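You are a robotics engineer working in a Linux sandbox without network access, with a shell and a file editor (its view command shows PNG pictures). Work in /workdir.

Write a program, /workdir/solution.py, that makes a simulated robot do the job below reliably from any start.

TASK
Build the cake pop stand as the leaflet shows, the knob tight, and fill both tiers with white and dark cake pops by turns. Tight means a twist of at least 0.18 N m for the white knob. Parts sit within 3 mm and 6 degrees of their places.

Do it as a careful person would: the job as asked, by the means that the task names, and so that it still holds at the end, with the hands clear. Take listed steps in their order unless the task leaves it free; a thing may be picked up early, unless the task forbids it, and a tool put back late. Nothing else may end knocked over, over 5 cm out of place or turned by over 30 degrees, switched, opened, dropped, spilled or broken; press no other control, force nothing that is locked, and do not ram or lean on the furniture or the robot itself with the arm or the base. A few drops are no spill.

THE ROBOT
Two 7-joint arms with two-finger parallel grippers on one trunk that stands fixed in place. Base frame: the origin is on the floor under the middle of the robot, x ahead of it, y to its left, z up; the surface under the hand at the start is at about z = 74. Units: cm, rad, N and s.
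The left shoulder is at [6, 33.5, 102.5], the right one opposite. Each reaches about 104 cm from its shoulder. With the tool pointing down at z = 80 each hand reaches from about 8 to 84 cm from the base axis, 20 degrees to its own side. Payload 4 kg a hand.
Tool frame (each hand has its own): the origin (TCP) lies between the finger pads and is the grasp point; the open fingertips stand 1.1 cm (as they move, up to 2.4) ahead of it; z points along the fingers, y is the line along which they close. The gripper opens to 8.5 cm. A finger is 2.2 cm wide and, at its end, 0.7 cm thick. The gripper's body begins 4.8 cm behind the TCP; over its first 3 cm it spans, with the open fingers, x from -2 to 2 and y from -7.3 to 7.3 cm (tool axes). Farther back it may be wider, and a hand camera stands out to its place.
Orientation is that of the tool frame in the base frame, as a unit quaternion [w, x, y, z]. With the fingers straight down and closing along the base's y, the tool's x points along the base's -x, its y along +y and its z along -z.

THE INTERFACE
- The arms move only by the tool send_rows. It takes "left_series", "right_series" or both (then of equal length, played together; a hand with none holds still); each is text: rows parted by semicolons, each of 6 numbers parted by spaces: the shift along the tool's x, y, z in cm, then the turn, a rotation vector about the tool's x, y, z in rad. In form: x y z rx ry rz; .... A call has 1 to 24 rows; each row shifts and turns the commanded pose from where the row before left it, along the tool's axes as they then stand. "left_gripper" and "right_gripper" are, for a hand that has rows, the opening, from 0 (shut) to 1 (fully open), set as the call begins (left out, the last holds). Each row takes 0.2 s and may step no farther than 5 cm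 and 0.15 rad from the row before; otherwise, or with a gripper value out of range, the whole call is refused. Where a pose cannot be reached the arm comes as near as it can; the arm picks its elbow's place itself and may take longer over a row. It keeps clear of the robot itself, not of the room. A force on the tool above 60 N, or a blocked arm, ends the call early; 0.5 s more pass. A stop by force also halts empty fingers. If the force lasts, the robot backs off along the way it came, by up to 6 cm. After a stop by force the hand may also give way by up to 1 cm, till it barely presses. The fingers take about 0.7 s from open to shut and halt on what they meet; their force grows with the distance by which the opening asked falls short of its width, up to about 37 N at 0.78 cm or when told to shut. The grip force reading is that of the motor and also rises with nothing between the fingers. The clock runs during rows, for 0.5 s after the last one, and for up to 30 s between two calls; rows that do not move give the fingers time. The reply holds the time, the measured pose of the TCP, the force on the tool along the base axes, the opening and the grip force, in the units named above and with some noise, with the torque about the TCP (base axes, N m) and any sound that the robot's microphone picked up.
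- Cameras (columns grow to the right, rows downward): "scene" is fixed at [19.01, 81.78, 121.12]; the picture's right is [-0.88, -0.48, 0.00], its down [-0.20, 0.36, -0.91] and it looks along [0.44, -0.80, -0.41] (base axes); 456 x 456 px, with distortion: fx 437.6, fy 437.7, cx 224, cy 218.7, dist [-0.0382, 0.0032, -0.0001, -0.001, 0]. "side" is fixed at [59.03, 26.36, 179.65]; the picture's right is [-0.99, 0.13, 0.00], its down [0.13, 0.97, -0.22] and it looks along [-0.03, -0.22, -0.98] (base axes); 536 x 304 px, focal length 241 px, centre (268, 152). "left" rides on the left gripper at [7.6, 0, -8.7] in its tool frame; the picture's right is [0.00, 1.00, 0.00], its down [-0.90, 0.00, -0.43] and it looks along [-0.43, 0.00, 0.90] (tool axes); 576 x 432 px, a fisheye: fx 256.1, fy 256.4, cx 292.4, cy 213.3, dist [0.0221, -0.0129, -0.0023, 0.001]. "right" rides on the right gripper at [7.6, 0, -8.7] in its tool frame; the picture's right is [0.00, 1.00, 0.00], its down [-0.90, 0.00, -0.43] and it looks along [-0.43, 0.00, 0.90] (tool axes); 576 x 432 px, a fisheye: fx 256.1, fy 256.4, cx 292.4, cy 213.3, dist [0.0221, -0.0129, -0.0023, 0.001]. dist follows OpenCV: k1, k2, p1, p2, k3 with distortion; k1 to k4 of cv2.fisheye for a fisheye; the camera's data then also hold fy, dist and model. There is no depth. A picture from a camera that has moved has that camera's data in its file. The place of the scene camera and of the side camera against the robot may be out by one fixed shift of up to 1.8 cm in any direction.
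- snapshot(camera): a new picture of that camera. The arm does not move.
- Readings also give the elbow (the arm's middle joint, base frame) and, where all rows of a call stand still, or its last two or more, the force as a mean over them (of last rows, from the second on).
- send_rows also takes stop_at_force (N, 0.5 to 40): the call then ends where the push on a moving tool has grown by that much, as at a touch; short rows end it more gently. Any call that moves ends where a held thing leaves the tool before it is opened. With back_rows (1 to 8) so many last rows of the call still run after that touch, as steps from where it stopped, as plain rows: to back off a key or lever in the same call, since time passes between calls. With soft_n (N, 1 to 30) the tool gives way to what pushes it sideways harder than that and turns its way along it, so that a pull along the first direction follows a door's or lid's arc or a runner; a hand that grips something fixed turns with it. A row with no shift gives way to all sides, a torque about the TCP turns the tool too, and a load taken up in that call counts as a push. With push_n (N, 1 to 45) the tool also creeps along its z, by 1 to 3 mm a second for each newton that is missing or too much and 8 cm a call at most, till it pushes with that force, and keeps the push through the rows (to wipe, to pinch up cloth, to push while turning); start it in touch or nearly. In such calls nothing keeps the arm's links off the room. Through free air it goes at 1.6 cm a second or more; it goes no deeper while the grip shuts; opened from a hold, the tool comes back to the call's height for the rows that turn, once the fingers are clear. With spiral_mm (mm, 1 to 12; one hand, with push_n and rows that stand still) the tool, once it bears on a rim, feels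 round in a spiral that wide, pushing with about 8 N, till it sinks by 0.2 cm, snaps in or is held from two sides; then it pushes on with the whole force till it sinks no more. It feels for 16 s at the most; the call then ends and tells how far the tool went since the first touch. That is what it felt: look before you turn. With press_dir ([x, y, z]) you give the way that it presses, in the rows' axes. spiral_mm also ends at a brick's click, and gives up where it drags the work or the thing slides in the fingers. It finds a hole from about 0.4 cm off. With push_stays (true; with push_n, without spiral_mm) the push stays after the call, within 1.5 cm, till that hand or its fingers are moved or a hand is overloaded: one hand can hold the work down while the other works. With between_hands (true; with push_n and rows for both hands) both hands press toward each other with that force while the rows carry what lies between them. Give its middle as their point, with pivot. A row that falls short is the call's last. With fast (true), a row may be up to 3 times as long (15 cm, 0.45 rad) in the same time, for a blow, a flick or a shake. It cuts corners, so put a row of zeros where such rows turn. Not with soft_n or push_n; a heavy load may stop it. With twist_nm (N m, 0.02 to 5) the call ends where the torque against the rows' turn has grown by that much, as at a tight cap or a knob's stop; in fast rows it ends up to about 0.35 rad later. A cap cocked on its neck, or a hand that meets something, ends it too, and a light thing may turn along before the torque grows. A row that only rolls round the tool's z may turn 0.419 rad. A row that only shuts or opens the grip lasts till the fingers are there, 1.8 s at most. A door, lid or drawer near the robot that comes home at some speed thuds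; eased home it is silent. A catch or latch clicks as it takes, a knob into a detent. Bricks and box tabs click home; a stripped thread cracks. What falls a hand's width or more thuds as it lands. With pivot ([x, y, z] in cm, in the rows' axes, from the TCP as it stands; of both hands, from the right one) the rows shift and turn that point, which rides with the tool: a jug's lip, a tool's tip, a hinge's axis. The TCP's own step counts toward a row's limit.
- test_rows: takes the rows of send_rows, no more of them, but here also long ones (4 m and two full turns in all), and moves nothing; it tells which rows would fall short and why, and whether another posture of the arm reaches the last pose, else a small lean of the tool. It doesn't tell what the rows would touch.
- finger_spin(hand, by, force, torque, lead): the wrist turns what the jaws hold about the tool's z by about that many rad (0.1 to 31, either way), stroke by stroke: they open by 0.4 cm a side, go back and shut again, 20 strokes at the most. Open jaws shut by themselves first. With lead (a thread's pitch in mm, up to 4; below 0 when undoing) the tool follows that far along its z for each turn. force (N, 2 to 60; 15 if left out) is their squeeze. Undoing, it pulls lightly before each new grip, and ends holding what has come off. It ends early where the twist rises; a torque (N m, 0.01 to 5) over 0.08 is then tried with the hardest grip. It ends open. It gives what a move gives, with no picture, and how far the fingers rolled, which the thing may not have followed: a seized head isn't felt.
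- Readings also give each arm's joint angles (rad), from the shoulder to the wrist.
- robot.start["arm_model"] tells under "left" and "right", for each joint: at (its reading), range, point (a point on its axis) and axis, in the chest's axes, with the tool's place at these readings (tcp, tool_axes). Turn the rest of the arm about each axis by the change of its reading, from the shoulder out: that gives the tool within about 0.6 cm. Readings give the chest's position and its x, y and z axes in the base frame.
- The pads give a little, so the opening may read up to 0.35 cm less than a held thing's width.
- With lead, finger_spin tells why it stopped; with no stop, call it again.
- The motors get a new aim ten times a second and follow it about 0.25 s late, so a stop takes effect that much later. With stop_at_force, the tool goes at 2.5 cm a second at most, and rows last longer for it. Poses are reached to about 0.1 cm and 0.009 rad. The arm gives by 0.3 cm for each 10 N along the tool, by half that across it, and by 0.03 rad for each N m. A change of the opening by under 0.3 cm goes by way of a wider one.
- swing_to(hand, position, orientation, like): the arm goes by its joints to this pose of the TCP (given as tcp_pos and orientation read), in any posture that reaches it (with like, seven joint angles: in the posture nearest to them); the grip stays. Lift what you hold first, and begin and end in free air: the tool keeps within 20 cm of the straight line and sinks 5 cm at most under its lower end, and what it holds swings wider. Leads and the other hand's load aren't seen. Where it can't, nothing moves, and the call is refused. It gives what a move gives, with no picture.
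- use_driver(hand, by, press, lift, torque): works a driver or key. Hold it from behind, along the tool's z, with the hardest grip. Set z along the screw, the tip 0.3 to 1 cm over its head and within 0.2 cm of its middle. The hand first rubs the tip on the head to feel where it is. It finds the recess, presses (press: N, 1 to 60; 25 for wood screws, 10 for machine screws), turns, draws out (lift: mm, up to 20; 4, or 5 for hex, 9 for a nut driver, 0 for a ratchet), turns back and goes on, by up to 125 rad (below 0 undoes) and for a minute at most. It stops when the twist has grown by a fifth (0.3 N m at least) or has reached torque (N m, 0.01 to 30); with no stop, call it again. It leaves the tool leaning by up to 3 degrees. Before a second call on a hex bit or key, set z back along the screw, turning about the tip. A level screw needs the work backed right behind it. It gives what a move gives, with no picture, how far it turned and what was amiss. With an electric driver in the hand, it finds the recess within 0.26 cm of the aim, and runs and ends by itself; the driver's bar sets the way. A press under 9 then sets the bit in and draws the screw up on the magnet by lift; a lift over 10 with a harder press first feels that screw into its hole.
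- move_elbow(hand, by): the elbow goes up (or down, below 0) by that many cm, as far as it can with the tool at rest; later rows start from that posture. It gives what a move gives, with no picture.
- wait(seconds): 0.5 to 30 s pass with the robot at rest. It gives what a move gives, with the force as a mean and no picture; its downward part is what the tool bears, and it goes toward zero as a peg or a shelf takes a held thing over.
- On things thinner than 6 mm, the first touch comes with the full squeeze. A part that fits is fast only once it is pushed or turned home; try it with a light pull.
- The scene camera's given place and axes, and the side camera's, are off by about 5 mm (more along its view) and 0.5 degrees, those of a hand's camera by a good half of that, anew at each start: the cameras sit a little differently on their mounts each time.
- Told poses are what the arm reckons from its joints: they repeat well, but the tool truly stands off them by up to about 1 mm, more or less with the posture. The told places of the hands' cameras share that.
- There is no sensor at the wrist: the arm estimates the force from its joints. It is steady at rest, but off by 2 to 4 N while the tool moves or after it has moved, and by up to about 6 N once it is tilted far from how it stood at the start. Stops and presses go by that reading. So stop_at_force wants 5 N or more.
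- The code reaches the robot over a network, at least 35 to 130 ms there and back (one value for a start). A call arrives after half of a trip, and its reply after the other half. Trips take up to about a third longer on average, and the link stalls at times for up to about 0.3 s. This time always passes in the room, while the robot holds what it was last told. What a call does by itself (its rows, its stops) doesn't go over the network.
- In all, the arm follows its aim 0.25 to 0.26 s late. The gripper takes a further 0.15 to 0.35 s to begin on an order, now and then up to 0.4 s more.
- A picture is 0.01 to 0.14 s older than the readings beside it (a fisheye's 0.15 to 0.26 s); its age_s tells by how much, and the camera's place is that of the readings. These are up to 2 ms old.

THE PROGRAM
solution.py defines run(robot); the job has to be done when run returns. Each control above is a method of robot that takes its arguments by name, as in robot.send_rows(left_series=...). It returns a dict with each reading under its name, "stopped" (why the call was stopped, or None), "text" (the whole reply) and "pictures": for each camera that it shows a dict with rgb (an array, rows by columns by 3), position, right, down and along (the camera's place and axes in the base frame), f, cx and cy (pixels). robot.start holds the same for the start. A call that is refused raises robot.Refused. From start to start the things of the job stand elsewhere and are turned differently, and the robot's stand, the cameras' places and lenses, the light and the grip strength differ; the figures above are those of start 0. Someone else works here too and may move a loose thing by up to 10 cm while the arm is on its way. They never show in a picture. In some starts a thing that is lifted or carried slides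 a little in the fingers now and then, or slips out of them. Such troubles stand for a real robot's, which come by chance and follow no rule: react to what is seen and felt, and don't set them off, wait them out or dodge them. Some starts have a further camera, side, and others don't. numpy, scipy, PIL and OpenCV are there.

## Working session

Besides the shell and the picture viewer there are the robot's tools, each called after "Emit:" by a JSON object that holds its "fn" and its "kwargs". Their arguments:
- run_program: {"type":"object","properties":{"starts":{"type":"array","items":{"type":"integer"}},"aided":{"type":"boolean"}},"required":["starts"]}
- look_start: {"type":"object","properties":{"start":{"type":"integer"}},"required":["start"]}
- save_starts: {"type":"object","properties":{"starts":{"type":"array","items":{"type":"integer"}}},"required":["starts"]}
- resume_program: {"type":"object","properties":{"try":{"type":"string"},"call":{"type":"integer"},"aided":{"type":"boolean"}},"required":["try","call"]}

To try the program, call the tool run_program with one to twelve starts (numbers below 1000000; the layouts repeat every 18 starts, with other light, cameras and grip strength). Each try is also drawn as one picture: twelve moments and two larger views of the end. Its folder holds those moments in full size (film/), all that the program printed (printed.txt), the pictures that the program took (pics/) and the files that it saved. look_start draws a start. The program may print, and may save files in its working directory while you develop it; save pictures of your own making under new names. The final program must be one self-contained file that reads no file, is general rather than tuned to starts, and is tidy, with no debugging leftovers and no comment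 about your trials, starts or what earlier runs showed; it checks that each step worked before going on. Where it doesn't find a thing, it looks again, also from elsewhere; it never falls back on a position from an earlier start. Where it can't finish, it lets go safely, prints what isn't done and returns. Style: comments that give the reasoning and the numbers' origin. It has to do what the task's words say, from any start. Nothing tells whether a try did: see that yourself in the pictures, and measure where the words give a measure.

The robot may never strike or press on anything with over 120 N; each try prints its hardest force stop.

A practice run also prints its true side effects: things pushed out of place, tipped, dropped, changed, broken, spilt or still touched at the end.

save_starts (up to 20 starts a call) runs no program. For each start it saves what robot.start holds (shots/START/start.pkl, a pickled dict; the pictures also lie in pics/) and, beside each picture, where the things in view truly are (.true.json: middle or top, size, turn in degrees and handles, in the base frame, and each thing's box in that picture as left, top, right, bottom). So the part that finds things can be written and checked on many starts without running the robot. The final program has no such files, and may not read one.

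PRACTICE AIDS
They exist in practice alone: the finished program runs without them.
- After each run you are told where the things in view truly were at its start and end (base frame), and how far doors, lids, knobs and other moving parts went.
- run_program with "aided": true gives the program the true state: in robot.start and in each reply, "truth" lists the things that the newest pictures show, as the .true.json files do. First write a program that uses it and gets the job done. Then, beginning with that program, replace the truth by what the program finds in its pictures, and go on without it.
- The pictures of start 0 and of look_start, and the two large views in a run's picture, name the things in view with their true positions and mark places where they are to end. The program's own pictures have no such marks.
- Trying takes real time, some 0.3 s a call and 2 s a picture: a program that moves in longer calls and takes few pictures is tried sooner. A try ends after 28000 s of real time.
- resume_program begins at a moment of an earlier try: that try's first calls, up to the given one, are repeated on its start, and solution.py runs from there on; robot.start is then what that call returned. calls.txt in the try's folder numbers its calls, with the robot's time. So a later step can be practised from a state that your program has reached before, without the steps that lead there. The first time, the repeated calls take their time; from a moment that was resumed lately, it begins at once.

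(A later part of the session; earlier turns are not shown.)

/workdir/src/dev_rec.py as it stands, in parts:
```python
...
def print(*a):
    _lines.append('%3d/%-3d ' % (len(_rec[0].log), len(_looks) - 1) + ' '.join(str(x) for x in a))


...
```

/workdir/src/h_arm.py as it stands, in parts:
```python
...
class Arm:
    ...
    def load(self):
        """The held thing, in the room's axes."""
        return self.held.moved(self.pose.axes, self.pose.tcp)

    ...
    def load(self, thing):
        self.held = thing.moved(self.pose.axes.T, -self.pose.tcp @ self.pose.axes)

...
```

```bash
cd /workdir && grep -h -E "squeeze|twists|knob height|spin|press" runs/021_start1{02,03,04,05,06,08,09,10,11}/dev.txt | cut -c1-150; cat > /tmp/w.py <<'E'
import pickle,sys,numpy as np
np.set_printoptions(precision=2,suppress=True,linewidth=200)
run=sys.argv[1]; a,b=map(int,sys.argv[2:4])
L=pickle.load(open(f'runs/{run}/log.pkl','rb'))
for i in range(a,b):
    n,k,r=L[i]
    if not isinstance(r,dict): print(i,n,r); continue
    if 'left_tcp_pos' not in r: print(i,n); continue
    h=k.get('hand') or ('left' if 'left_series' in k else 'right')
    o='left' if h=='right' else 'right'
    s=k.get(h+'_series','')
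    print(i,n[:5],h[0],len(s.split(';')),s[:48].replace('0.00000','0'),'g',k.get(h+'_gripper'),'w',r[h+'_grip_width'],'F',r[h+'_grasp_force'],'M',np.array(r[h+'_moment']),'f',np.array(r[h+'_wrist_force']),'other',np.array(r[o+'_wrist_force']))
E
python3 /tmp/w.py 021_start106 192 246 | cut -c1-200
```

```text
223/64     press [ 0.25  0.33 -0.04] [-3.3 -4.4 24.9]
245/69     spin None 2.155
246/69     spin None 1.693
247/69     spin the twist at the wrist rose to the torque asked for 0.059
255/69     knob height -0.03
257/69     squeeze 38.3 1.9609399477806786
308/69     twists [0.25 0.39 0.32 0.32]
180/50     press [0.31 0.44 0.15] [-2.7 -3.3 24.6]
202/55     spin None 2.314
203/55     spin None 1.808
204/55     spin the twist at the wrist rose to the torque asked for 0.15
212/55     knob height -0.07
214/55     squeeze 28.2 0.0
265/55     twists [0.26 0.27 0.23 0.26]
268/81     press [ 0.05 -0.01 -0.05] [-2.7 -5.6 24.6]
290/86     spin None 2.161
291/86     spin None 1.702
292/86     spin None 1.215
293/86     spin None 1.763
301/86     knob height -0.05
303/86     squeeze 24.7 0.0
410/86     twists [0.13 0.13 0.2  0.19 0.22 0.23 0.21 0.19 0.19 0.2  0.27 0.17]
341/100    press [ 0.   -0.01 -0.04] [-6.9  5.5 26.1]
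363/105    spin None -2.454
364/105    spin None -1.925
365/105    spin the twist at the wrist rose to the torque asked for 0.515
373/105    knob height -0.02
375/105    squeeze 41.7 1.9958752997601916
440/105    twists [0.18 0.24 0.09 0.33 0.25 0.33]
163/46     press [ 0.08  0.04 -0.2 ] [-5.5 -7.3 26.2]
185/51     spin None 2.241
186/51     spin None 1.751
187/51     spin the twist at the wrist rose to the torque asked for 0.063
195/51     knob height 0.00
197/51     squeeze 42.0 2.031904761904762
280/63     press [0.04 0.06 0.01] [-8.   2.4 26.1]
290/65     spin the twist at the wrist rose to the torque asked for -0.021
298/65     knob height 0.01
300/65     squeeze 42.7 2.0156440281030443
407/65     twists [0.3  0.14 0.18 0.21 0.17 0.19 0.18 0.22 0.23 0.24 0.26 0.31]
182/55     press [ 0.01  0.05 -0.03] [-9.6  6.  25.4]
192/57     spin None -2.532
193/57     spin None -1.993
194/57     spin None -1.466
195/57     spin the twist at the wrist rose to the torque asked for 0.328
203/57     knob height -0.01
205/57     squeeze 38.1 1.8261154855643045
310/69     press [-0.01  0.05 -0.03] [-8.8  4.  24.7]
320/71     spin the twist at the wrist rose to the torque asked for 0.483
328/71     knob height 0.06
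330/71     squeeze 38.1 1.9261154855643046
395/71     twists [0.31 0.19 0.21 0.24 0.26 0.31]
271/80     press [ 0.11  0.13 -0.02] [-7.1 -7.8 25.8]
293/85     spin None 2.231
294/85     spin None 1.716
295/85     spin the twist at the wrist rose to the torque asked for -0.099
303/85     knob height -0.01
305/85     squeeze 39.0 1.9274358974358974
356/85     twists [0.18 0.27 0.27 0.28]
250/69     press [ 0.12  0.13 -0.06] [-7.2 -5.8 25.6]
260/71     spin None 2.304
261/71     spin None 1.782
262/71     spin None 1.257
263/71     spin the twist at the wrist rose to the torque asked for 0.546
271/71     knob height -0.11
273/71     squeeze 28.4 0.0
324/71     twists [0.25 0.28 0.21 0.27]
260/77     press [ 0.1   0.01 -0.07] [-5.4  5.6 24.9]
282/82     spin None -2.323
283/82     spin None -1.785
284/82     spin the twist at the wrist rose to the torque asked for -0.183
292/82     knob height 0.04
294/82     squeeze 42.9 2.0294871794871794
401/82     twists [0.18 0.09 0.12 0.12 0.22 0.11 0.19 0.06 0.13 0.19 0.26 0.12]
192 send_ l 19 0.00070 -0.00186 0.11842 0.00015 -0.00026 0.0002 g None w 0.0 F 33.0 M [0.23 0.03 0.01] f [ 0.1 -1.3 -0.2] other [-2.1 -2.7 25.2]
193 send_ l 4 0.03629 0.01194 -0.74986 0.00045 -0.00219 0.0021 g None w 0.0 F 32.9 M [ 0.17  0.04 -0.16] f [-0.3 -1.4 -1. ] other [-2.  -2.6 24.9]
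194 send_ l 2 0 0 0 0 0 0; g 0.5529411764705883 w 4.75 F 0.2 M [ 0.25  0.02 -0.13] f [-0.4 -1.5 -1.1] other [-1.9 -2.4 25. ]
195 send_ l 10 0.00120 -0.00215 0.37666 0.00019 -0.00005 -0.000 g None w 4.75 F 0.0 M [ 0.21 -0.32 -0.11] f [-1.  -1.6 -0.2] other [-1.8 -2.7 25. ]
196 send_ l 2 0 0 0 0 0 0; g 0.0 w 2.87 F 42.0 M [ 0.24 -0.37 -0.16] f [-0.6  0.7 -0.8] other [-2.1 -3.2 24.8]
197 send_ l 2 0 0 0 0 0 0; g 0.5529411764705883 w 4.72 F 0.0 M [ 0.34 -0.16 -0.16] f [-0.6 -1.4 -0.2] other [-1.7 -3.2 24.3]
198 send_ l 3 0 0 0 0 0 -0.30000 g None w 4.72 F 0.0 M [ 0.25  0.12 -0.06] f [ 0.4 -1.1 -0.7] other [-1.5 -3.  24.2]
199 send_ l 2 0 0 0 0 0 0; g 0.5529411764705883 w 4.72 F 0.2 M [ 0.25 -0.02 -0.09] f [-0.4 -1.4 -0.6] other [-1.6 -3.2 24.2]
200 send_ l 2 0 0 0 0 0 0.30000; g None w 4.72 F 0.1 M [ 0.16 -0.06 -0.11] f [ 0.8 -1.3 -1.7] other [-1.7 -3.3 24.6]
201 send_ l 2 0 0 0 0 0 0.30000; g None w 4.72 F 0.0 M [ 0.24 -0.14 -0.07] f [-0.3 -1.1 -0.5] other [-1.4 -3.4 24.4]
202 send_ l 2 0 0 0 0 0 0.30000; g None w 4.72 F 0.1 M [-0.1  -0.11 -0.08] f [-0.6 -0.2 -0.5] other [-1.5 -3.4 24.7]
203 send_ l 2 0 0 0 0 0 0.30000; g None w 4.72 F 0.2 M [ 0.13 -0.12  0.  ] f [ 0.1 -1.  -0.6] other [-1.7 -3.4 24.4]
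204 send_ l 2 0 0 0 0 0 0; g 0.5529411764705883 w 4.72 F 0.2 M [ 0.09 -0.09 -0.02] f [-0.1 -0.9 -0.6] other [-1.5 -3.3 24.5]
205 send_ l 4 0 0 0 0 0 -0.40000 g None w 4.72 F 0.0 M [ 0.1  -0.22 -0.06] f [-0.4 -1.3 -1. ] other [-1.5 -3.  24.4]
206 send_ l 2 0 0 0 0 0 0; g 0.5529411764705883 w 4.72 F 0.1 M [ 0.25 -0.24 -0.12] f [-0.6 -1.5 -0.9] other [-1.3 -3.1 24.5]
207 send_ l 2 0 0 0 0 0 0.30000; g None w 4.72 F 0.0 M [ 0.12 -0.26 -0.15] f [-1.3 -1.5 -0.7] other [-1.4 -3.2 24.8]
208 send_ l 2 0 0 0 0 0 0.30000; g None w 4.72 F 0.0 M [-0.1  -0.15 -0.16] f [-0.4 -0.2 -0.5] other [-1.5 -3.2 24.8]
209 send_ l 2 0 0 0 0 0 0.30000; g None w 4.72 F 0.0 M [ 0.27 -0.03 -0.25] f [ 0.1 -2.   0.3] other [-1.9 -2.7 24. ]
210 send_ l 2 0 0 0 0 0 0.30000; g None w 4.72 F 0.1 M [ 0.38 -0.1  -0.17] f [-0.1 -2.2 -0.5] other [-2.7 -3.3 25. ]
211 send_ l 2 0 0 0 0 0 0; g 0.5529411764705883 w 4.72 F 0.1 M [ 0.29  0.01 -0.2 ] f [ 0.2 -1.7 -0.7] other [-2.3 -3.2 25.1]
212 send_ l 4 0 0 0 0 0 -0.40000 g None w 4.72 F 0.0 M [ 0.09 -0.34 -0.08] f [-1.  -1.1 -0.3] other [-2.6 -2.8 24.8]
213 send_ l 2 0 0 0 0 0 0; g 0.5529411764705883 w 4.72 F 0.1 M [ 0.08 -0.35 -0.05] f [-1.2 -1.3 -0.3] other [-2.6 -2.7 24.7]
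214 send_ l 2 0 0 0 0 0 0.30000; g None w 4.72 F 0.1 M [ 0.2  -0.24 -0.01] f [-0.7 -1.2 -1.2] other [-2.8 -3.  24.9]
215 send_ l 2 0 0 0 0 0 0.30000; g None w 4.72 F 0.1 M [ 0.2  -0.23 -0.13] f [-0.9 -1.3 -0.1] other [-2.8 -3.2 24.8]
216 send_ l 2 0 0 0 0 0 0.30000; g None w 4.72 F 0.1 M [ 0.24 -0.02  0.05] f [ 0.3 -2.5 -0.4] other [-2.7 -3.2 24.9]
217 send_ l 2 0 0 0 0 0 0.30000; g None w 4.72 F 0.0 M [ 0.09 -0.16 -0.08] f [-0.3 -2.  -1.1] other [-2.5 -2.7 24.5]
218 send_ l 2 0 0 0 0 0 0; g 0.5529411764705883 w 4.72 F 0.0 M [ 0.13 -0.11  0.07] f [ 0.2 -2.  -1. ] other [-2.5 -2.7 24.5]
219 send_ l 4 0 0 0 0 0 -0.40000 g None w 4.72 F 0.0 M [ 0.32 -0.09 -0.12] f [ 0.1 -1.8 -0.7] other [-2.  -2.6 24.3]
220 send_ l 2 0 0 0 0 0 0; g 0.23904761904761904 w 2.87 F 39.0 M [ 0.21 -0.02 -0.16] f [-1.4  1.7  1.4] other [-1.3 -2.7 24.1]
221 send_ l 2 0 0 0 0 0 0.30000; g None w 2.84 F 41.3 M [ 0.28 -0.02  0.21] f [2.  1.4 0.4] other [-1.3 -2.1 24.2]
222 send_ l 2 0 0 0 0 0 0.30000; g None w 2.84 F 40.4 M [ 0.41 -0.14  0.14] f [2.6 0.9 0.7] other [-1.1 -1.6 24.6]
223 send_ l 2 0 0 0 0 0 0.30000; g None w 2.84 F 41.0 M [ 0.39 -0.3   0.19] f [ 2.1  4.5 -0.8] other [-1.2 -1.6 24.5]
224 send_ l 2 0 0 0 0 0 0.30000; g None w 2.87 F 40.2 M [ 0.16 -0.38  0.1 ] f [ 5.2  4.6 -0.6] other [-0.6 -2.4 25.3]
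225 send_ l 2 0 0 0 0 0 0; g 0.5529411764705883 w 4.75 F 0.0 M [ 0.36 -0.15 -0.09] f [-0.4 -2.3 -0.9] other [-0.1 -1.7 24.4]
226 send_ l 4 0 0 0 0 0 -0.40000 g None w 4.75 F 0.1 M [ 0.17 -0.22 -0.09] f [-0.7 -1.3 -0.4] other [ 0.  -2.1 24.6]
227 send_ l 2 0 0 0 0 0 0; g 0.23904761904761904 w 2.84 F 40.9 M [-0.1  -0.18 -0.03] f [ 1.3 -2.6 -0.3] other [-0.6 -2.8 24.2]
228 send_ l 2 0 0 0 0 0 0.30000; g None w 2.84 F 40.4 M [-0.02 -0.19  0.22] f [-0.9  1.5 -0.6] other [-0.8 -2.2 23.3]
229 send_ l 2 0 0 0 0 0 0.30000; g None w 2.84 F 38.9 M [ 0.36 -0.11  0.13] f [ 1.4  4.5 -0.4] other [-1.4 -2.7 24.6]
230 send_ l 2 0 0 0 0 0 0.30000; g None w 2.67 F 24.2 M [ 0.22 -0.16  0.24] f [1.3 8.  0.6] other [-2.2 -4.  25.3]
231 send_ l 2 0 0 0 0 0 0.30000; g None w 2.11 F 1.2 M [ 0.1  -0.11  0.05] f [ 0.4  4.5 -1.4] other [ 0.  -2.7 22.4]
232 send_ l 2 0 0 0 0 0 0; g 0.5529411764705883 w 4.72 F 0.1 M [ 0.05 -0.21  0.04] f [-0.9 -0.9  1.1] other [-0.6 -2.5 25.5]
233 send_ l 4 0 0 0 0 0 -0.40000 g None w 4.72 F 0.8 M [ 0.33  0.12 -0.13] f [-2.  -3.6 -0.5] other [-0.4 -1.8 25.7]
234 send_ l 2 0 0 0 0 0 0; g 0.23904761904761904 w 2.41 F 16.4 M [ 0.26 -0.19 -0.14] f [-4.2 -8.4  1. ] other [ 1.4  5.4 24.8]
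235 send_ l 2 0 0 0 0 0 0.30000; g None w 2.01 F 2.3 M [-0.07 -0.23 -0.09] f [-5.9 -2.6  1. ] other [ 3.5  6.2 24.4]
236 send_ l 2 0 0 0 0 0 0.30000; g None w 2.31 F 0.0 M [ 0.17 -0.2  -0.15] f [-0.5 -1.2 -1.2] other [ 4.3  5.4 25. ]
237 send_ l 2 0 0 0 0 0 0.30000; g None w 2.05 F 0.8 M [0.27 0.04 0.14] f [-1.7  3.   0.2] other [ 3.7  4.5 25. ]
238 send_ l 2 0 0 0 0 0 0.30000; g None w 2.05 F 1.2 M [ 0.48 -0.46  0.1 ] f [-2.1  4.4  0.4] other [ 1.3  2.  25.5]
239 send_ l 2 0 0 0 0 0 0; g 0.5529411764705883 w 4.72 F 0.1 M [ 0.17 -0.38 -0.04] f [-1.6 -1.4 -0.8] other [ 1.6  2.  25.4]
240 send_ l 4 0 0 0 0 0 -0.40000 g None w 4.72 F 0.7 M [ 0.33 -0.08 -0.21] f [-1.3 -3.5  0.5] other [ 1.9  1.7 25.1]
241 send_ l 2 0 0 0 0 0 0; g 0.23904761904761904 w 2.08 F 1.3 M [ 0.24 -0.26 -0.1 ] f [-7.7 -6.5  1.4] other [ 1.5  2.3 24.6]
242 send_ l 2 0 0 0 0 0 0; g 0.5529411764705883 w 4.72 F 0.0 M [ 0.3  -0.18 -0.26] f [-0.2 -1.8  0.6] other [ 1.8  2.  24.8]
243 send_ l 7 0.01924 0.10390 -0.98117 -0.00025 0.00164 0.1260 g None w 4.72 F 0.1 M [ 0.16 -0.24 -0.12] f [-0.5 -2.   0. ] other [ 1.7  2.2 25.2]
244 send_ r 14 -0.36755 -0.37373 -0.51285 0 0 0.000 g None w 0.0 F 25.1 M [-0.45  0.12  0.01] f [0.5 1.2 1.8] other [-0.5 -1.4 -0.6]
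245 send_ r 20 -1.60994 -1.59526 -2.27922 0 -0 0.00 g None w 0.0 F 25.0 M [-0.03  0.   -0.14] f [ 0.2 -0.6 -0.5] other [-0.3 -2.1 -0.4]
```

```bash
cd /workdir && cat src/h_arm.py
```

```text
# ------------------------------------------------------------------ the arms

# From robot.start['arm_model']: three joints meet in the shoulder and three in the wrist.
SHOULDER = np.array([6.0, 33.5, 102.5])
UPPER_ARM, FOREARM, HAND = 42.07, 31.44, 31.0
STRETCH = 71.3          # shoulder to wrist; the elbow is then still bent by half a radian
EASY_JOINTS = [0.0, 0.2, 0.0, 1.7, 0.0, 1.25, 0.0]      # elbow up, fingers down, no joint near a limit


class Pose:
    """One or many poses of a tool: the TCP, and the tool's axes as columns."""

    def __init__(self, tcp, axes):
        self.tcp, self.ahead = np.broadcast_arrays(np.array(tcp, float), np.asarray(axes)[..., 2])
        self.axes = np.broadcast_to(axes, self.tcp.shape + (3,))

    def __getitem__(self, index):
        return Pose(self.tcp[index], self.axes[index])

    def __len__(self):
        return len(self.tcp)

    def shifted(self, shift):
        return Pose(self.tcp + shift, self.axes)

    def backed(self, distance):
        return self.shifted(-distance * self.ahead)

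    def turned(self, rotation, centre):
        return Pose(centre + rotation @ (self.tcp - centre), rotation @ self.axes)

    def plumb(self):
        return self.turned(shortest_turn(self.ahead, -UP), self.tcp)

    @property
    def camera(self):
        return self.tcp + self.axes @ CAMERA_PLACE

    def to_room(self, points):
        return self.tcp[..., None, :] + points @ np.swapaxes(self.axes, -1, -2)

    def to_tool(self, points):
        return (points - self.tcp[..., None, :]) @ self.axes

    def misses(self, other, distance, angle):
        return norm(self.tcp - other.tcp) > distance or norm(turn_vector(self.axes.T @ other.axes)) > angle


def leaning(lean, spin):
    """Tool axes: fingers down and spun about the vertical, then tipped by the rotation vector lean."""
    return turn(lean) @ turn(np.multiply.outer(spin, UP)) @ DOWN


def glide(a, b, extra_turns=0):
    """Poses from a to b, 1.2 cm or 0.045 rad apart: close enough not to skip over a stick."""
    leans = [shortest_turn(-UP, pose.ahead) for pose in (a, b)]
    spin, end_spin = (bearing(-lean.T @ pose.axes[:, 0]) for lean, pose in zip(leans, (a, b)))
    lean, end_lean = turn_vector(leans)
    whirl = wrap(end_spin - spin) + extra_turns * TAU
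    count = int(max(norm(b.tcp - a.tcp) / 1.2, (norm(end_lean - lean) + abs(whirl)) / 0.045)) + 2
    return Pose(np.linspace(a.tcp, b.tcp, count),
                leaning(np.linspace(lean, end_lean, count), np.linspace(spin, spin + whirl, count)))


class Arm:
    def __init__(self, robot, side):
        self.robot, self.side = robot, side
        self.sign = 1 if side == 'left' else -1
        self.shoulder = SHOULDER * [1, self.sign, 1]
        # At home the hand is beside the work and its camera on the far side, which puts
        # the last joint in the middle of its range.
        self.home = Pose([40.0, 51.0 * self.sign, 105.0], leaning(np.zeros(3), np.pi))
        self.other, self.mount = None, np.zeros(6)
        self.held, self.width = None, 0.0       # the thing in the fingers, in the tool's axes, and how wide it is
        self.aim, self.shunned = None, []       # the last pose it went for, and those where something failed
        self.take(robot.start)

    def take(self, reply):
        def read(name):
            return reply[f'{self.side}_{name}']

        self.pose = Pose(read('tcp_pos'), Rotation.from_quat(np.roll(read('orientation'), -1)).as_matrix())
        self.opening, self.squeeze = read('grip_width'), read('grasp_force')
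        self.joints = np.array(read('joint angles'))
        self.force, self.moment = np.array(read('wrist_force')), np.array(read('moment'))
        stopped = reply.get('stopped')
        if self.held and (self.opening < self.width - 0.8 or 'left the tool' in (stopped or '')):
            # The fingers may have shut on something else, such as the rod, and would carry it off.
            kind = self.held.kind
            self.let_go(self.width + RELEASE)
            raise Trouble(f'the {NAMES[kind]} has left the {self.side} hand')
        return stopped

    @property
    def load(self):
        """The held thing, in the room's axes."""
        return self.held.moved(self.pose.axes, self.pose.tcp)

    @load.setter
    def load(self, thing):
        self.held = thing.moved(self.pose.axes.T, -self.pose.tcp @ self.pose.axes)

    def posture(self, poses):
        """The wrist's place and its three joint angles, with the elbow up as the arm likes it."""
        wrist = poses.tcp - HAND * poses.ahead
        way, stretch = unit(wrist - self.shoulder), norm(wrist - self.shoulder)[..., None]
        along = (UPPER_ARM ** 2 - FOREARM ** 2 + stretch ** 2) / (2 * stretch)
        rise = np.sqrt(np.maximum(UPPER_ARM ** 2 - along ** 2, 1))
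        fore = unit((stretch - along) * way - rise * unit(UP - way * way[..., 2:]))
        elbow_axis, bend_axis = unit(np.cross(UP, way)), unit(np.cross(fore, poses.ahead))

        def angle(a, b, about):
            return self.sign * np.arctan2(dot(np.cross(a, b), about), dot(a, b))

        return (wrist, angle(elbow_axis, bend_axis, fore), angle_between(fore, poses.ahead),
                angle(bend_axis, -poses.axes[..., 1], poses.ahead))

    def shares(self, poses):
        """For each of the arm's limits: 0 where it is far off, and 1 at the limit."""
        wrist, roll, bend, twist = self.posture(poses)
        stretch = norm(wrist - self.shoulder)
        # Each with the value up to which it is easy, and its limit.  The limits stay 0.15
        # to 0.3 rad inside the joints' ranges, away from the straight wrist, where the arm
        # loses a freedom, from the trunk and from the other hand's home.
        limits = [(stretch, 66, STRETCH), (stretch, 42, 34), (wrist[..., 0], 32, 24),
                  (self.sign * wrist[..., 1], -12, -32), (self.sign * poses.tcp[..., 1], -22, -36),
                  (abs(roll), 1.0, 1.8), (bend, 0.7, 0.35), (bend, 1.6, 1.9), (abs(twist), 1.8, 2.8)]
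        return np.array([np.maximum((value - easy) / (limit - easy), 0) for value, easy, limit in limits])

    def strain(self, poses):
        """0 where the arm is at ease, about 1 near a limit, and infinite beyond."""
        shares = self.shares(poses)
        # Poses within some 3 cm and 25 degrees of a failed one count as hard.
        likeness = [np.exp(np.einsum('...ij,ij', poses.axes, pose.axes) / 0.2 - 15 - (norm(poses.tcp - pose.tcp) / 3) ** 2)
                    for pose in self.shunned]
        return np.where(shares > 1, np.inf, shares ** 2).sum(0) + 2 * sum(likeness)

    def within_reach(self, poses):
        """The poses, drawn level toward the shoulder where they are too far from it."""
        way = poses.tcp - HAND * poses.ahead - self.shoulder
        level = way * [1, 1, 0]
        excess = norm(level) - np.sqrt((STRETCH + 0.3) ** 2 - way[..., 2] ** 2)
        return poses.shifted(-unit(level) * np.maximum(excess, 0)[..., None])

    def rows(self, poses, pace):
        """Rows through these poses, of at most `pace` cm and 0.14 rad."""
        rows, last = [], self.pose
        for pose in poses:
            spin = turn_vector(last.axes.T @ pose.axes)
            count = int(max(norm(pose.tcp - last.tcp) / pace, norm(spin) / 0.14)) + 1
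            for i in range(count):
                axes = last.axes @ turn(spin * i / count)
                rows.append([*(pose.tcp - last.tcp) @ axes / count, *spin / count])
            last = pose
        return rows

    def series(self, rows):
        return {f'{self.side}_series': ';'.join(' '.join(f'{value:.5f}' for value in row) for row in rows)}

    def send(self, rows, **options):
        """Returns why the arm stopped early, or None."""
        for first in range(0, len(rows), 24):
            stopped = self.take(self.robot.send_rows(**self.series(rows[first:first + 24]), **options))
            if stopped:
                return stopped

    def follow(self, poses, pace=4.0):
        """Through free air.  Two still rows let the arm settle before a picture."""
        stopped = self.send(self.rows(poses, pace) + still(2))
        if stopped:
            raise Trouble(f'the {self.side} arm was stopped: {stopped}')

    def feel(self, pose, force, pace=0.4):
        """Slowly to a pose; tells whether a touch stopped it."""
        return bool(self.send(self.rows([pose], pace), stop_at_force=force))

    def grip(self, opening):
        self.send(still(2), **{f'{self.side}_gripper': opening / OPEN})

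    def roll(self, angle, **options):
        """About the tool's z, in the longest rows that are allowed for that."""
        count = int(abs(angle) / 0.4) + 1
        return self.send([[0, 0, 0, 0, 0, angle / count]] * count + still(1), **options)

    def let_go(self, opening):
        self.held = None
        self.grip(opening)

    def aimed(self, goal):
        """The pose, turned least from the present one, that brings the held thing to the goal."""
        load = self.load
        rotation = shortest_turn(load.axis, goal.axis)
        if load.kind == 'tier':
            rotation = turn(UP * wrap(bearing(goal.spoke) - bearing(rotation @ load.spoke), TAU / 4)) @ rotation
        return Pose(goal.origin - rotation @ (load.origin - self.pose.tcp), rotation @ self.pose.axes)

    def tip_at(self, point):
        """The pose that holds a pop plumb with its tip at a point."""
        return self.aimed(Thing(self.held.kind, point + STICK_LENGTH * UP))

    @property
    def overhang(self):
        """How far a held thing reaches beyond the fingertips."""
        return max(self.held.beads()[:, 2].max() - 2, 0) if self.held else 0

    def swing_home(self):
        """By the joints, which also undoes a wound-up wrist or a flipped shoulder."""
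        position = self.home.tcp + self.overhang / 2 * UP
        orientation = np.roll(Rotation.from_matrix(np.array(self.home.axes)).as_quat(), 1)
        self.take(self.robot.swing_to(hand=self.side, position=position.tolist(), orientation=orientation.tolist(),
                                      like=EASY_JOINTS))

    def look(self):
        picture = self.robot.snapshot(camera=self.side)['pictures'][self.side]
        return View(picture, self.side, self.pose.tcp, self.opening, self.mount)


def still(count):
    return [[0.0] * 6] * count
```

```bash
cd /workdir && cat > /tmp/w2.py <<'E'
import pickle,sys,numpy as np
np.set_printoptions(precision=2,suppress=True,linewidth=200)
run=sys.argv[1]; a,b=map(int,sys.argv[2:4])
L=pickle.load(open(f'runs/{run}/log.pkl','rb'))
for i in range(a,b):
    n,k,r=L[i]
    if not isinstance(r,dict): print(i,n,r); continue
    if 'left_tcp_pos' not in r: print(i,n); continue
    h=k.get('hand') or ('left' if 'left_series' in k else 'right')
    s=k.get(h+'_series','')
    extra=[l for l in r['text'].split('\n') if not l.startswith(('left','right','t:','chest'))]
    print(i,n[:5],h[0],len(s.split(';')),'g',k.get(h+'_gripper'),'w',r[h+'_grip_width'],np.array(r[h+'_tcp_pos']),np.array(r[h+'_joint angles']),'f',np.array(r[h+'_wrist_force']),extra)
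E
python3 /tmp/w2.py 021_start101 250 268 | cut -c1-400;  python3 /tmp/w2.py 021_start101 294 302 | cut -c1-400; python3 /tmp/w2.py 021_start101 326 333 | cut -c1-400
```

```text
250 send_ l 4 g None w 3.92 [52.05 -2.12 82.91] [ 1.17  1.08  1.15  1.32 -0.98  1.33 -0.28] f [-1.4 -1.7  1. ] []
251 send_ l 2 g 0.5529411764705883 w 4.72 [52.05 -2.12 82.91] [ 1.17  1.08  1.15  1.32 -0.98  1.33 -0.28] f [-1.  -2.2  0.5] []
252 snapshot
253 send_ l 4 g None w 4.72 [52.24 -1.95 81.42] [ 1.16  1.1   1.13  1.33 -0.99  1.31 -0.27] f [-1.  -0.3  0.8] []
254 send_ l 8 g None w 4.72 [52.25 -2.1  78.44] [ 1.15  1.15  1.11  1.35 -1.03  1.27 -0.26] f [-1.3  0.7  1.2] []
255 snapshot
256 send_ l 3 g None w 4.72 [52.26 -2.09 78.46] [ 1.16  1.15  1.11  1.35 -1.03  1.27 -0.26] f [-1.   0.3  0.1] []
257 send_ l 4 g None w 4.72 [52.25 -2.04 76.93] [ 1.15  1.17  1.1   1.35 -1.04  1.25 -0.25] f [-2.2 -1.9 -0.7] []
258 send_ l 2 g 0.0 w 2.88 [52.24 -2.01 77.  ] [ 1.15  1.16  1.1   1.35 -1.04  1.25 -0.25] f [-1.5 -1.6  1.1] []
259 send_ l 6 g None w 2.88 [52.29 -1.99 79.44] [ 1.15  1.13  1.13  1.33 -1.02  1.29 -0.26] f [-0.6 -0.1 -1.2] []
260 send_ l 17 g None w 2.88 [62.59 11.26 91.95] [ 0.78  0.96  1.05  1.07 -0.8   1.48  0.45] f [-0.2  0.4  0.7] []
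261 snapshot
262 send_ r 2 g 0.0 w 0.0 [ 40.03 -51.07 104.88] [-0.49  0.2   0.01  1.63 -0.    1.32  0.49] f [-0.5  0.5  0.3] []
263 send_ r 24 g None w 0.0 [47.41 -0.01 93.56] [1.33 0.47 0.51 1.93 0.64 0.46 1.12] f [-2.2 -0.4  0.2] []
264 send_ r 12 g None w 0.0 [47.42 -0.05 93.59] [1.33 0.46 0.51 1.93 0.64 0.46 1.12] f [-1.3 -1.4  0.4] []
265 send_ r 24 g None w 0.0 [ 40.23 -50.99 105.21] [ 0.34  0.28  1.08  1.65 -0.25  1.36  0.78] f [-2.3  1.8 -1.3] []
266 send_ r 3 g None w 0.0 [ 40.25 -50.97 105.21] [ 0.34  0.28  1.08  1.65 -0.25  1.36  0.78] f [-1.7  0.3 -0.3] []
267 send_ l 19 g None w 2.88 [ 39.98  50.86 105.11] [ 0.5   0.42  1.42  1.66 -0.41  1.43  0.97] f [ 0.3 -1.5  0.6] []
294 send_ r 14 g None w 8.48 [ 40.07 -51.08 104.96] [ 0.35  0.29  1.11  1.66 -0.27  1.36  0.81] f [-2.   1.1 -0.3] []
295 send_ l 19 g None w 2.84 [62.72 11.16 91.96] [ 0.74  0.93  0.93  1.06 -0.7   1.45  1.18] f [-1.3  0.4  0. ] []
296 snapshot
297 send_ r 2 g 0.0 w 0.0 [ 40.04 -51.04 104.99] [ 0.35  0.29  1.11  1.66 -0.27  1.36  0.81] f [-1.5  0.2 -0.1] []
298 send_ r 24 g None w 0.0 [47.25 -2.85 94.54] [1.31 0.48 0.51 1.81 0.46 0.7  0.92] f [-0.9  1.6  0.7] []
299 send_ r 10 g None w 0.0 [47.26 -2.89 94.58] [1.31 0.48 0.52 1.81 0.46 0.7  0.92] f [-1.2  1.9  0.9] []
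300 send_ r 23 g None w 0.0 [ 39.83 -50.95 104.87] [ 0.36  0.28  1.12  1.67 -0.27  1.35  0.8 ] f [-1.4  1.1  0.6] []
301 send_ l 19 g None w 2.84 [ 40.12  50.99 105.18] [ 0.5   0.44  1.45  1.65 -0.43  1.45  0.99] f [-0.9 -1.6  0.3] []
326 send_ r 10 g None w 8.52 [ 48.94 -11.93  96.97] [ 1.36  0.36  0.99  1.95 -0.19  0.59 -0.33] f [-1.8  1.1  0. ] []
327 snapshot
328 send_ r 14 g None w 8.52 [ 39.94 -51.04 104.92] [ 0.38  0.3   1.15  1.66 -0.28  1.36  0.82] f [-1.1  1.  -0.8] ['heard: thud']
329 send_ l 19 g None w 0.0 [ 40.2   50.8  105.12] [ 0.51  0.46  1.48  1.66 -0.46  1.46  1.02] f [ 0.  -2.5 -0.9] ['heard: thud, thud', 'stopped in row 1 (left hand): the held thing left the tool; the commanded pose is now the measured one']
330 send_ l 2 g 0.4588235294117647 w 3.88 [ 40.1   51.   105.13] [ 0.51  0.46  1.49  1.66 -0.46  1.45  1.02] f [-1.  -1.8  1. ] []
331 send_ l 2 g 1.0 w 8.48 [ 40.1   51.   105.13] [ 0.51  0.46  1.49  1.66 -0.46  1.45  1.02] f [-1.1 -1.3  1.5] []
332 send_ l 7 g None w 8.48 [ 42.03  37.98 100.  ] [ 0.92  0.54  1.58  1.84 -0.55  1.34  0.81] f [-2.4 -1.4 -0.6] []
```

```bash
cd /workdir && cat src/i_plan.py
```

```text
# ------------------------------------------------------------------ planning

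# Ways to take a thing in ever tighter places: how far above the usual place the fingers stay
# (as a share of the grip's depth) and how far to the side of it, how much wider than the
# thing they open, and what that costs in safety.  The last suits straight walls alone.
STYLES = np.array([(0.0, 0.0, 1.8, 0.0), (0.27, 0.0, 1.8, 0.3), (0.27, 0.0, 0.8, 1.2), (0.27, 0.5, 0.9, 2.0),
                   (0.27, -0.5, 0.9, 2.0), (0.5, 0.0, 0.8, 2.2), (1.1, 0.0, 1.2, 4.0)])
HOVER = 6.0         # from here the camera checks a thing before the fingers go round it
ELBOW_ROOM = 9.0    # what stands this near to a thing may keep the hand's body from it
RELAY_COST = 3.0    # of setting a thing down on the way, to take it anew


class Holds:
    """Ways for a thing to sit in the fingers: its origin and its frame in the tool's axes.

    The fingers close on `width`, `depth` behind their tips and `along` the thing's axis.
    The axis is pitched from the tool's z toward the camera, and yawed toward a finger.
    With by_corner, depth tells how far the pads' leading corner passes the axis.
    """

    def __init__(self, width, depth, alongs, pitches, yaws=(0,), by_corner=False):
        along, pitch, yaw = np.array(list(itertools.product(alongs, np.radians(pitches), np.radians(yaws)))).T
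        aims = np.column_stack([np.cos(yaw) * np.sin(pitch), np.sin(yaw), np.cos(yaw) * np.cos(pitch)])
        self.width, self.depth, self.frames = width, depth, shortest_turn(UP, aims)
        onward = unit(UP - aims * aims[:, 2:]) if by_corner else UP
        corner = PAD_HALF_WIDTH * np.clip(onward * [1.5, 0, 0], -1, 1)
        self.origins = fingertip(width) * UP + corner - depth * onward - along[:, None] * aims
        self.costs = np.minimum(pitch ** 2 * np.where(pitch < 0, 1.5, 1), 2.5) + 2 * yaw ** 2

    @classmethod
    def of(cls, arm):
        """The one hold that an arm has."""
        holds = cls(arm.width, 0, [0], [0])
        holds.origins, holds.frames = arm.held.origin[None], arm.held.frame[None]
        return holds

    def poses(self, thing, count):
        """The tool's poses for each hold, in `count` even steps round the thing's axis."""
        spins = turn(np.multiply.outer(np.arange(count) * TAU / count, UP))
        axes = thing.frame @ spins @ np.swapaxes(self.frames, 1, 2)[:, None]
        return Pose(thing.origin - np.einsum('hsij,hj->hsi', axes, self.origins), axes)


PITCHES = (0, 15, 30, 45, 60, -15, -30, -45, -60)
# The hub is only 2 cm high and the collar 1.2 cm.  A stick that is pitched away from the
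# camera by 15 to 60 degrees hides behind its ball; one that lies is 82 degrees from plumb.
HOLDS = {'column': Holds(3.0, 1.1, [1.2], PITCHES), 'tier': Holds(2.8, 1.1, [0.6], PITCHES),
         'collar': Holds(2.2, 0.5, [0.4], PITCHES), 'knob': Holds(2.9, 1.1, [1.3], PITCHES)}
# A toppled part is taken aslant, so that the hand leans the other way once the part stands.
# The pads stay 0.45 cm clear of what it lies on.  The collar is too small to be held by a corner.
SLANTS = (15, 30, 37, 45, 52, 60, 75, 90, 110, 135, -15, -30, -45, -52, -60, -90, -135)
TOPPLED_HOLDS = {kind: Holds(2 * PARTS[kind][0], PARTS[kind][0] - 0.45, [along], slants, by_corner=True)
                 for kind, along, slants in (('column', 1.6, SLANTS), ('knob', 1.0, SLANTS),
                                             ('collar', 0.4, (70, 80, 90, 110, -70, -80, -90, -110)))}
COLLAR_TILT = np.radians(35)    # let go like this it falls flat, for its balance point is at 59 degrees
HOLDS['white'] = HOLDS['dark'] = Holds(
    2 * BALL_RADIUS, 1.1, [0], (0, 15, 30, 42, 54, 66, 82, 100, -10, -66, -82, -100, -115, -130),
    (0, 20, -20, 40, -40, 55, -55))
# Where there is no room for the fingers beside its ball, a pop is fetched out by its stick.
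STICK_HOLDS = Holds(2 * STICK_RADIUS, 0.7, [3.2, 4.5, 6.5], (67, 82, 97, 112, -67, -82, -97, -112, -127))


def makeshift_holds(thing):
    """Holds that only serve to fetch a thing out of a corner: a toppled part by its two ends, or near either."""
    if not thing.toppled:
        return [STICK_HOLDS] * thing.is_pop
    return [Holds(thing.length, thing.radius - 0.45, [thing.length / 2], [0], (90, -90)),
            Holds(2 * thing.radius, thing.radius - 0.45, np.array([0.1, 0.7, 0.9]) * thing.length,
                  (45, 68, 90, 112, 135, -45, -68, -90, -112, -135), by_corner=True)]


def unease(poses, boxes, obstacles):
    """The cost of coming near things: slight at 1 cm, and infinite within what the cameras may err by."""
    if not len(poses):
        return np.zeros(0)
    gaps = gripper_gaps(poses, boxes, obstacles)
    return np.where(gaps < 0.12, np.inf, 4 * np.exp(-abs(gaps) / 0.3)).sum(1)


def jaws(width, spare):
    """All that the fingers sweep as they shut on a thing."""
    tip = fingertip(width)
    swept = [[-PAD_HALF_WIDTH, -(width + spare) / 2, tip - 3.75], [PAD_HALF_WIDTH, (width + spare) / 2, tip]]
    return np.concatenate([gripper_boxes(width + spare), [swept]])


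class Bulk:
    """What of a thing the fingers have to keep off: the tier's disc, and a pop's stick or its ball."""

    def __init__(self, thing, holds):
        self.thing = thing
        if holds is STICK_HOLDS:
            self.spheres = beads(thing.origin, BALL_RADIUS)
        elif thing.is_pop:
            self.spheres = beads(thing.at(np.geomspace(1.7, STICK_LENGTH, 16)), STICK_RADIUS)
        else:
            self.spheres = beads([])

    def gap(self, points):
        if self.thing.kind != 'tier':
            return np.full(points.shape[:-1], np.inf)
        start, *size = self.thing.cylinders()[1]
        return cylinder_gap(points, self.thing.at(start), self.thing.axis, *size)

    def beads(self):
        return self.spheres


def rise_of(thing, world):
    """How far a thing has to move straight up or down to be free of its place."""
    hole = world.hole_of(thing)
    if hole:
        return hole.depth + 1.8
    return ROD_TOP + 1.4 - thing.end[2] if world.on_rod(thing) else 2.5


def view_gaps(poses, tips, obstacles):
    """How near anything comes to the camera's line of sight to the tip of a pop that the hand holds plumb."""
    line = tips + np.arange(2, 16)[:, None, None] * unit(poses.camera - tips)
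    gaps = [thing.gap(line) for thing in obstacles if isinstance(thing, Thing)]
    gaps.append(norm(line - tips - STICK_LENGTH * UP) - BALL_RADIUS)
    gaps.append(box_gaps(poses.to_tool(line.swapaxes(0, 1)), finger_boxes(2 * BALL_RADIUS)).T)
    return np.min(gaps, (0, 1))


def as_let_go(thing):
    """A thing that is to lie is let go level and 0.2 cm over the table, which leaves room for the fingers."""
    return thing if thing.steep else Thing(thing.kind, thing.origin + 0.2 * UP, thing.axis * [1, 1, 0])


class Stances:
    """For each arm and hold, the best pose in which to take a thing where it is, or to leave it there.

    `drop` is how far it may fall as it is let go, because the fingers meet the table first.
    """

    def __init__(self, world, arms, thing, holds, taking, without=(), drop=0.0):
        self.arms, self.thing, self.holds, self.rise = arms, thing, holds, rise_of(thing, world)
        self.obstacles, self.hole = world.obstacles(thing, *without), world.hole_of(thing)
        poses = holds.poses(thing if taking else as_let_go(thing), 4 if thing.kind == 'tier' and not taking else 24)
        poses = poses.shifted(drop * UP)
        stops = poses, poses.backed(HOVER if taking else 4.0), poses.shifted(self.rise * UP)
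        costs = np.array([np.max([arm.strain(stop) for stop in stops], 0) for arm in arms])
        # Beyond 70 degrees of lean the forearm, which isn't modelled, would come too low.
        lean = angle_between(poses.ahead, -UP)
        costs += np.where(lean > np.radians(70), np.inf, 0.5 * lean ** 2)
        if thing.kind == 'knob' and world.on_rod(thing):
            # To be spun it has to sit along the tool's axis, with the last joint in the middle of
            # its range, and the other hand has to be able to hold the foot.
            costs += [np.where(lean > 0.25, np.inf, arm.posture(poses)[3] ** 2 + pressing_pose(world, arm.other)[1])
                      for arm in arms]
        alive = np.isfinite(costs).any(0)
        crowding, self.styles = np.full(alive.shape, np.inf), np.zeros(alive.shape, int)
        crowding[alive], self.styles[alive] = (self.taking if taking else self.leaving)(poses[alive])
        costs += crowding
        self.poses, self.spins, self.costs = poses, costs.argmin(-1), costs.min(-1)
        self.least = np.min(self.costs + holds.costs)

    def taking(self, poses):
        thing, width = self.thing, self.holds.width
        best, styles = np.full(len(poses), np.inf), np.zeros(len(poses), int)
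        # Most poses fail at the table, which is quick to test.  A rod that goes through the thing may be between the jaws.
        table, *others = self.obstacles
        through = [other for other in others if isinstance(other, Rod) and other.gap(thing.end) < 0.5]
        others = [other for other in others if other not in through]
        for style, (_, _, spare, extra) in enumerate(STYLES[:-1] if thing.is_pop or thing.toppled else STYLES):
            styled = self.styled(poses, style)
            cost = np.where(best > extra + 0.5, extra, np.inf)
            for boxes, obstacles in ((jaws(width, spare), [table]), (jaws(width, spare), others),
                                     (gripper_boxes(width), [Bulk(thing, self.holds)] + through)):
                alive = np.isfinite(cost)
                cost[alive] += unease(styled[alive], boxes, obstacles)
            styles[cost < best], best = style, np.minimum(best, cost)
        return self.with_way_in(best, self.styled(poses, styles)), styles

    def leaving(self, poses):
        costs = unease(poses, gripper_boxes(self.holds.width + RELEASE), self.obstacles)
        if self.hole and len(poses):
            # The camera should see the stick meet its hole.
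            costs += 4 * ramp(view_gaps(poses.shifted(self.hole.depth * UP), self.hole.mouth, self.obstacles), 0.9, 0.2)
        return self.with_way_in(costs, poses), 0

    def with_way_in(self, costs, poses):
        """The costs, raised where the way in or out is tighter than the place itself."""
        for passing in (poses.backed(3.0), poses.backed(HOVER), *(poses.shifted(s * self.rise * UP) for s in (0.5, 1))):
            alive = np.isfinite(costs)
            costs[alive] = np.maximum(costs[alive], unease(passing[alive], gripper_boxes(self.holds.width), self.obstacles))
        return costs

    def styled(self, poses, style):
        higher, aside = STYLES[style].T[:2, ..., None]
        return poses.shifted(higher * self.holds.depth * UP + aside * poses.axes[..., 0])

    def pose(self, arm, hold):
        """The pose, and how much wider than the thing the fingers open."""
        index = hold, self.spins[arm, hold]
        return self.styled(self.poses[index], self.styles[index]), STYLES[self.styles[index], 2]


class Move:
    """The best way to take a thing from one place to another in one hold."""

    def __init__(self, source, target):
        costs = source.costs + target.costs + source.holds.costs
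        arm, hold = np.unravel_index(costs.argmin(), costs.shape)
        self.arm, self.cost, self.thing, self.goal = source.arms[arm], costs.min(), source.thing, target.thing
        self.width, (self.pose, self.spare) = source.holds.width, source.pose(arm, hold)
        self.dbg = source.holds.frames[hold][:, 2], source.styles[hold, source.spins[arm, hold]]


def standing_in(hole, colour):
    return Thing(colour, hole.ball)


def standing_on(spot, kind):
    return Thing(kind, at_height(spot, TABLE + PARTS[kind][1]))


def free_spots(world, thing):
    """Three places on the table, with room round them and near the robot; the best comes first.

    A pop stays near where it is.  A part goes toward the middle, where both hands reach it.
    """
    spots = np.array(list(itertools.product(range(42, 76, 2), range(-44, 50, 2), [TABLE + 1.0])))
    free = np.minimum.reduce([other.gap(spots) for other in world.obstacles(thing)[1:]])
    remote = 0.03 * norm(spots - thing.origin) + 0.12 * np.maximum(abs(spots[:, 1]) - 15, 0) * (not thing.is_pop)
    merit = np.minimum(free - (10 if thing.is_pop else 8), 0) - remote - 0.08 * abs(spots[:, 0] - 55)
    chosen = []
    for spot in spots[np.argsort(-merit)]:
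        if len(chosen) < 3 and all(norm(spot - other) > 15 for other in chosen):
            chosen.append(spot)
    return chosen


def rests(world, thing):
    """Where a thing could wait to be taken anew: on the table, or in the block."""
    others = world.obstacles(thing)[1:]
    places = []
    for spot in free_spots(world, thing):
        if not thing.is_pop:
            places.append(standing_on(spot, thing.kind))
        if thing.toppled and thing.kind == 'collar':
            axes = heading(np.radians([120, 180, 240])) * np.sin(COLLAR_TILT) - UP * np.cos(COLLAR_TILT)
            places += [Thing('collar', at_height(spot, TABLE + 2.1), axis) for axis in axes]    # 0.5 cm clear
        # A part that lies the wrong way round, or stands on its head, is turned by way of its side.
        if thing.is_pop or thing.toppled:
            slope = (BALL_RADIUS - STICK_RADIUS) / STICK_LENGTH * thing.is_pop
            places += [Thing(thing.kind, at_height(spot, TABLE + thing.radius) - 2 * way, way - slope * UP)
                       for way in heading(np.radians([-100, -50, 0, 50, 100]))]
    places = [place for place in places if min(other.gap(place.beads()[:, :3]).min() for other in others) > 2
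              and norm(place.origin - thing.origin) + norm(place.end - thing.end) > 3]
    # A pop that stood near a fallen part would be in the way again.
    spare_holes = [hole for hole in world.holes() if not hole.colour and not world.pop_in(hole)
                   and all(other.is_pop or other.gap(hole.mouth) > ELBOW_ROOM for other in world.things)]
    return places + [standing_in(hole, thing.kind) for hole in spare_holes if thing.is_pop]


def relay(world, arms, source, targets):
    """The first move of the best way by a rest, and the cost of both moves."""
    thing, best = source.thing, (None, np.inf)
    makeshifts = [Stances(world, arms, thing, holds, True) for holds in makeshift_holds(thing)]
    for place in rests(world, thing):
        again = None
        for start in [source] + makeshifts * (not place.steep):
            if start.least + RELAY_COST > best[1]:
                continue
            first = Move(start, Stances(world, arms, place, start.holds, False, [thing]))
            if first.cost + RELAY_COST < best[1]:
                again = again or Stances(world, arms, place, source.holds, True, [thing])
                then = min((Move(again, target).cost for target in targets), default=again.least)
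                # A rest from which the goal is still out of reach is better than no move at all.
                best = min(best, (first, first.cost + RELAY_COST + min(then, 30)), key=lambda pair: pair[1])
    return best


def first_move(world, arms, things, targets):
    """The next move toward getting one of the things to one of the targets, or None."""
    targets = [target for target in targets if np.isfinite(target.least)]
    if not targets:
        return None
    sources = [Stances(world, arms, thing, targets[0].holds, True) for thing in things]
    moves = [Move(source, target) for source in sources for target in targets]
    # Pops that lie about fit few holes directly, so they go first where they do.
    best = min(moves, key=lambda move: move.cost + RELAY_COST * bool(world.hole_of(move.thing)))
    if best.cost < 7:       # dearer than that, two easy moves may be safer
        return best
    options = [(move, move.cost) for move in moves] + [relay(world, arms, source, targets) for source in sources]
    best, cost = min(options, key=lambda pair: pair[1])
    return best if np.isfinite(cost) else None


def stand_up(world, arms, part):
    """The next move toward standing a toppled part on the table, or None."""
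    return first_move(world, arms, [part], [Stances(world, arms, place, TOPPLED_HOLDS[part.kind], False, [part])
                                            for place in rests(world, part) if place.steep])


def plan(world, arms, things, goal):
    """The next move toward getting one of the things to the goal, or None."""
    if things[0].toppled:
        return stand_up(world, arms, things[0])
    parts = [thing for thing in things if not thing.is_pop]
    return first_move(world, arms, things, [Stances(world, arms, goal, HOLDS[goal.kind], False, parts)])


class Sweep:
    """The room that a hand takes as it spins the knob, with 2.5 cm to spare: its pads, its links and its camera."""
    STEPS = ((SEATS['knob'], 3.7), (SEATS['knob'] + 5.5, 7.3), (SEATS['knob'] + 10.5, 11.0))

    def __init__(self, foot):
        self.foot = foot

    def gap(self, points):
        return np.minimum.reduce([cylinder_gap(points, self.foot.centre(z), UP, radius, 20) for z, radius in self.STEPS]) - 2.5

    def beads(self):
        return np.vstack([rim(self.foot.centre(z), UP, radius) for z, radius in self.STEPS]) + [0, 0, 0, 2.5]


def pressing_pose(world, arm):
    """Where a shut hand can hold the foot down while the other spins the knob, and the cost of that."""
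    # From its own side, so that the forearms stay apart.
    veer, lean, spin = np.radians(list(itertools.product(range(-90, 91, 15), (25, 35, 45, 55), range(0, 360, 15)))).T
    outward = heading(arm.sign * np.radians(105) + veer)
    axes = leaning(np.cross(UP, outward) * lean[:, None], spin)
    # 7.6 cm out is clear of the tier, and far enough in that the push doesn't tip the foot.
    poses = Pose(world.foot.centre(FOOT_TOP) + 7.6 * outward - fingertip(0) * axes[..., 2], axes)
    lowest = poses.to_room(np.vstack([box_corners(box) for box in finger_boxes(0.0)]))[..., 2].min(1)
    poses = poses.shifted((FOOT_TOP - lowest)[:, None] * UP)
    # The pads' flat end bears better than a corner.
    costs = arm.strain(poses) + arm.strain(poses.backed(HOVER)) + veer ** 2 + 2 * abs(axes[:, 2, 1]) + 4 * (lean - 0.7) ** 2
    knobs = [thing for thing in world.things if thing.kind == 'knob']
    for passing in (poses, poses.backed(HOVER)):
        for obstacles in ([Sweep(world.foot)], world.obstacles(world.foot, *knobs)):
            alive = np.isfinite(costs)
            costs[alive] += unease(passing[alive], gripper_boxes(0.0), obstacles)
    return poses[costs.argmin()], costs.min()


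class OtherHand:
    """The hand that isn't moving, as an obstacle."""

    def __init__(self, arm):
        self.pose, self.boxes = arm.pose, gripper_boxes(arm.opening)

    def gap(self, points):
        local = (points - self.pose.tcp) @ self.pose.axes
        return box_gaps(local, self.boxes)

    def beads(self):
        return beads(self.pose.to_room(np.vstack([box_edges(box, 4.0) for box in self.boxes[-5:]])))


class Clutter:
    """The layer over the table in which someone may have moved things."""

    def gap(self, points):
        return points[..., 2] - (CUP_TOP - 1.5)

    def beads(self):
        return beads([])


def route(arm, goal, obstacles):
    """Legs of a free path to a pose: up, across and down, no higher than need be."""
    boxes = gripper_boxes(arm.opening)

    def gaps(*legs):
        return np.min([gripper_gaps(arm.within_reach(leg), boxes, obstacles, arm.held).min(0) for leg in legs], 0)

    # The way out and the way in may be as tight as the ends are, and want 1 cm to spare where they can have it.
    ends = gaps(arm.pose[None], goal[None])

    def lack(*legs):
        return max(np.max(np.minimum(ends, 1.0) - 0.1 - gaps(*legs)), 0)

    def from_under(pose):
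        """A leaning hand may have to back out from under something before it can rise."""
        best, least = pose, lack(glide(pose, pose.shifted(14 * UP)))
        for backed in (pose.backed(distance) for distance in (2, 4, 7)):
            shortfall = lack(glide(pose, backed), glide(backed, backed.shifted(14 * UP))) if least else 0
            if shortfall < least - 0.05:
                best, least = backed, shortfall
        return best

    def excess(legs):
        return max(arm.shares(arm.within_reach(leg)).max() for leg in legs) - most_share

    def ways(height):
        """Straight across; or plumb, which keeps the wrist from flipping through straight and from its limit."""
        def lifted(pose, most=np.inf):
            return pose.shifted(np.clip(height - pose.tcp[2], 0, most) * UP)

        yield lifted(start), lifted(end)
        yield lifted(start, 12), lifted(start).plumb(), lifted(end).plumb(), lifted(end, 12)

    def crossing(a, b):
        # The wrist has to turn the way that keeps its last joint in range.
        return min((glide(a, b, turns) for turns in (0, 1, -1)), key=lambda leg: abs(np.unwrap(arm.posture(leg)[3])).max())

    start, end = from_under(arm.pose), from_under(goal)
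    most_share = max(1.1, arm.shares(arm.pose).max(), arm.shares(goal).max())
    options = []
    for height in np.arange(min(start.tcp[2], end.tcp[2], 112), 114, 2.5):
        for stops in ways(height):
            up, over, down = glide(start, stops[0]), list(map(crossing, stops, stops[1:])), glide(stops[-1], end)
            # The quick way across wants 2.5 cm to spare.
            spare, hard = gaps(*over).min(), np.clip(excess([up, *over, down]), 0, 1)
            if not arm.held and norm((end.tcp - start.tcp)[:2]) > 8:
                spare = min(spare, max(min(gripper_gaps(leg, boxes, [Clutter()]).min() for leg in over), 2.0))
            options.append((max(lack(up, down), 0.2 * (2.5 - spare)) + 0.4 * hard,
                            [glide(arm.pose, start), up, *over, down, glide(end, goal)]))
            if not hard:
                break
        if options[-1][0] <= 0:
            break
    legs = min(options, key=lambda option: option[0])[1]
    if np.any(gaps(*legs) < np.minimum(ends - 0.15, 0.1)):
        raise Trouble(f'there is no free way for the {arm.side} hand')
    return [arm.within_reach(leg) for leg in legs if leg[0].misses(leg[-1], 0.02, 0.002) or len(leg) > 2]
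```

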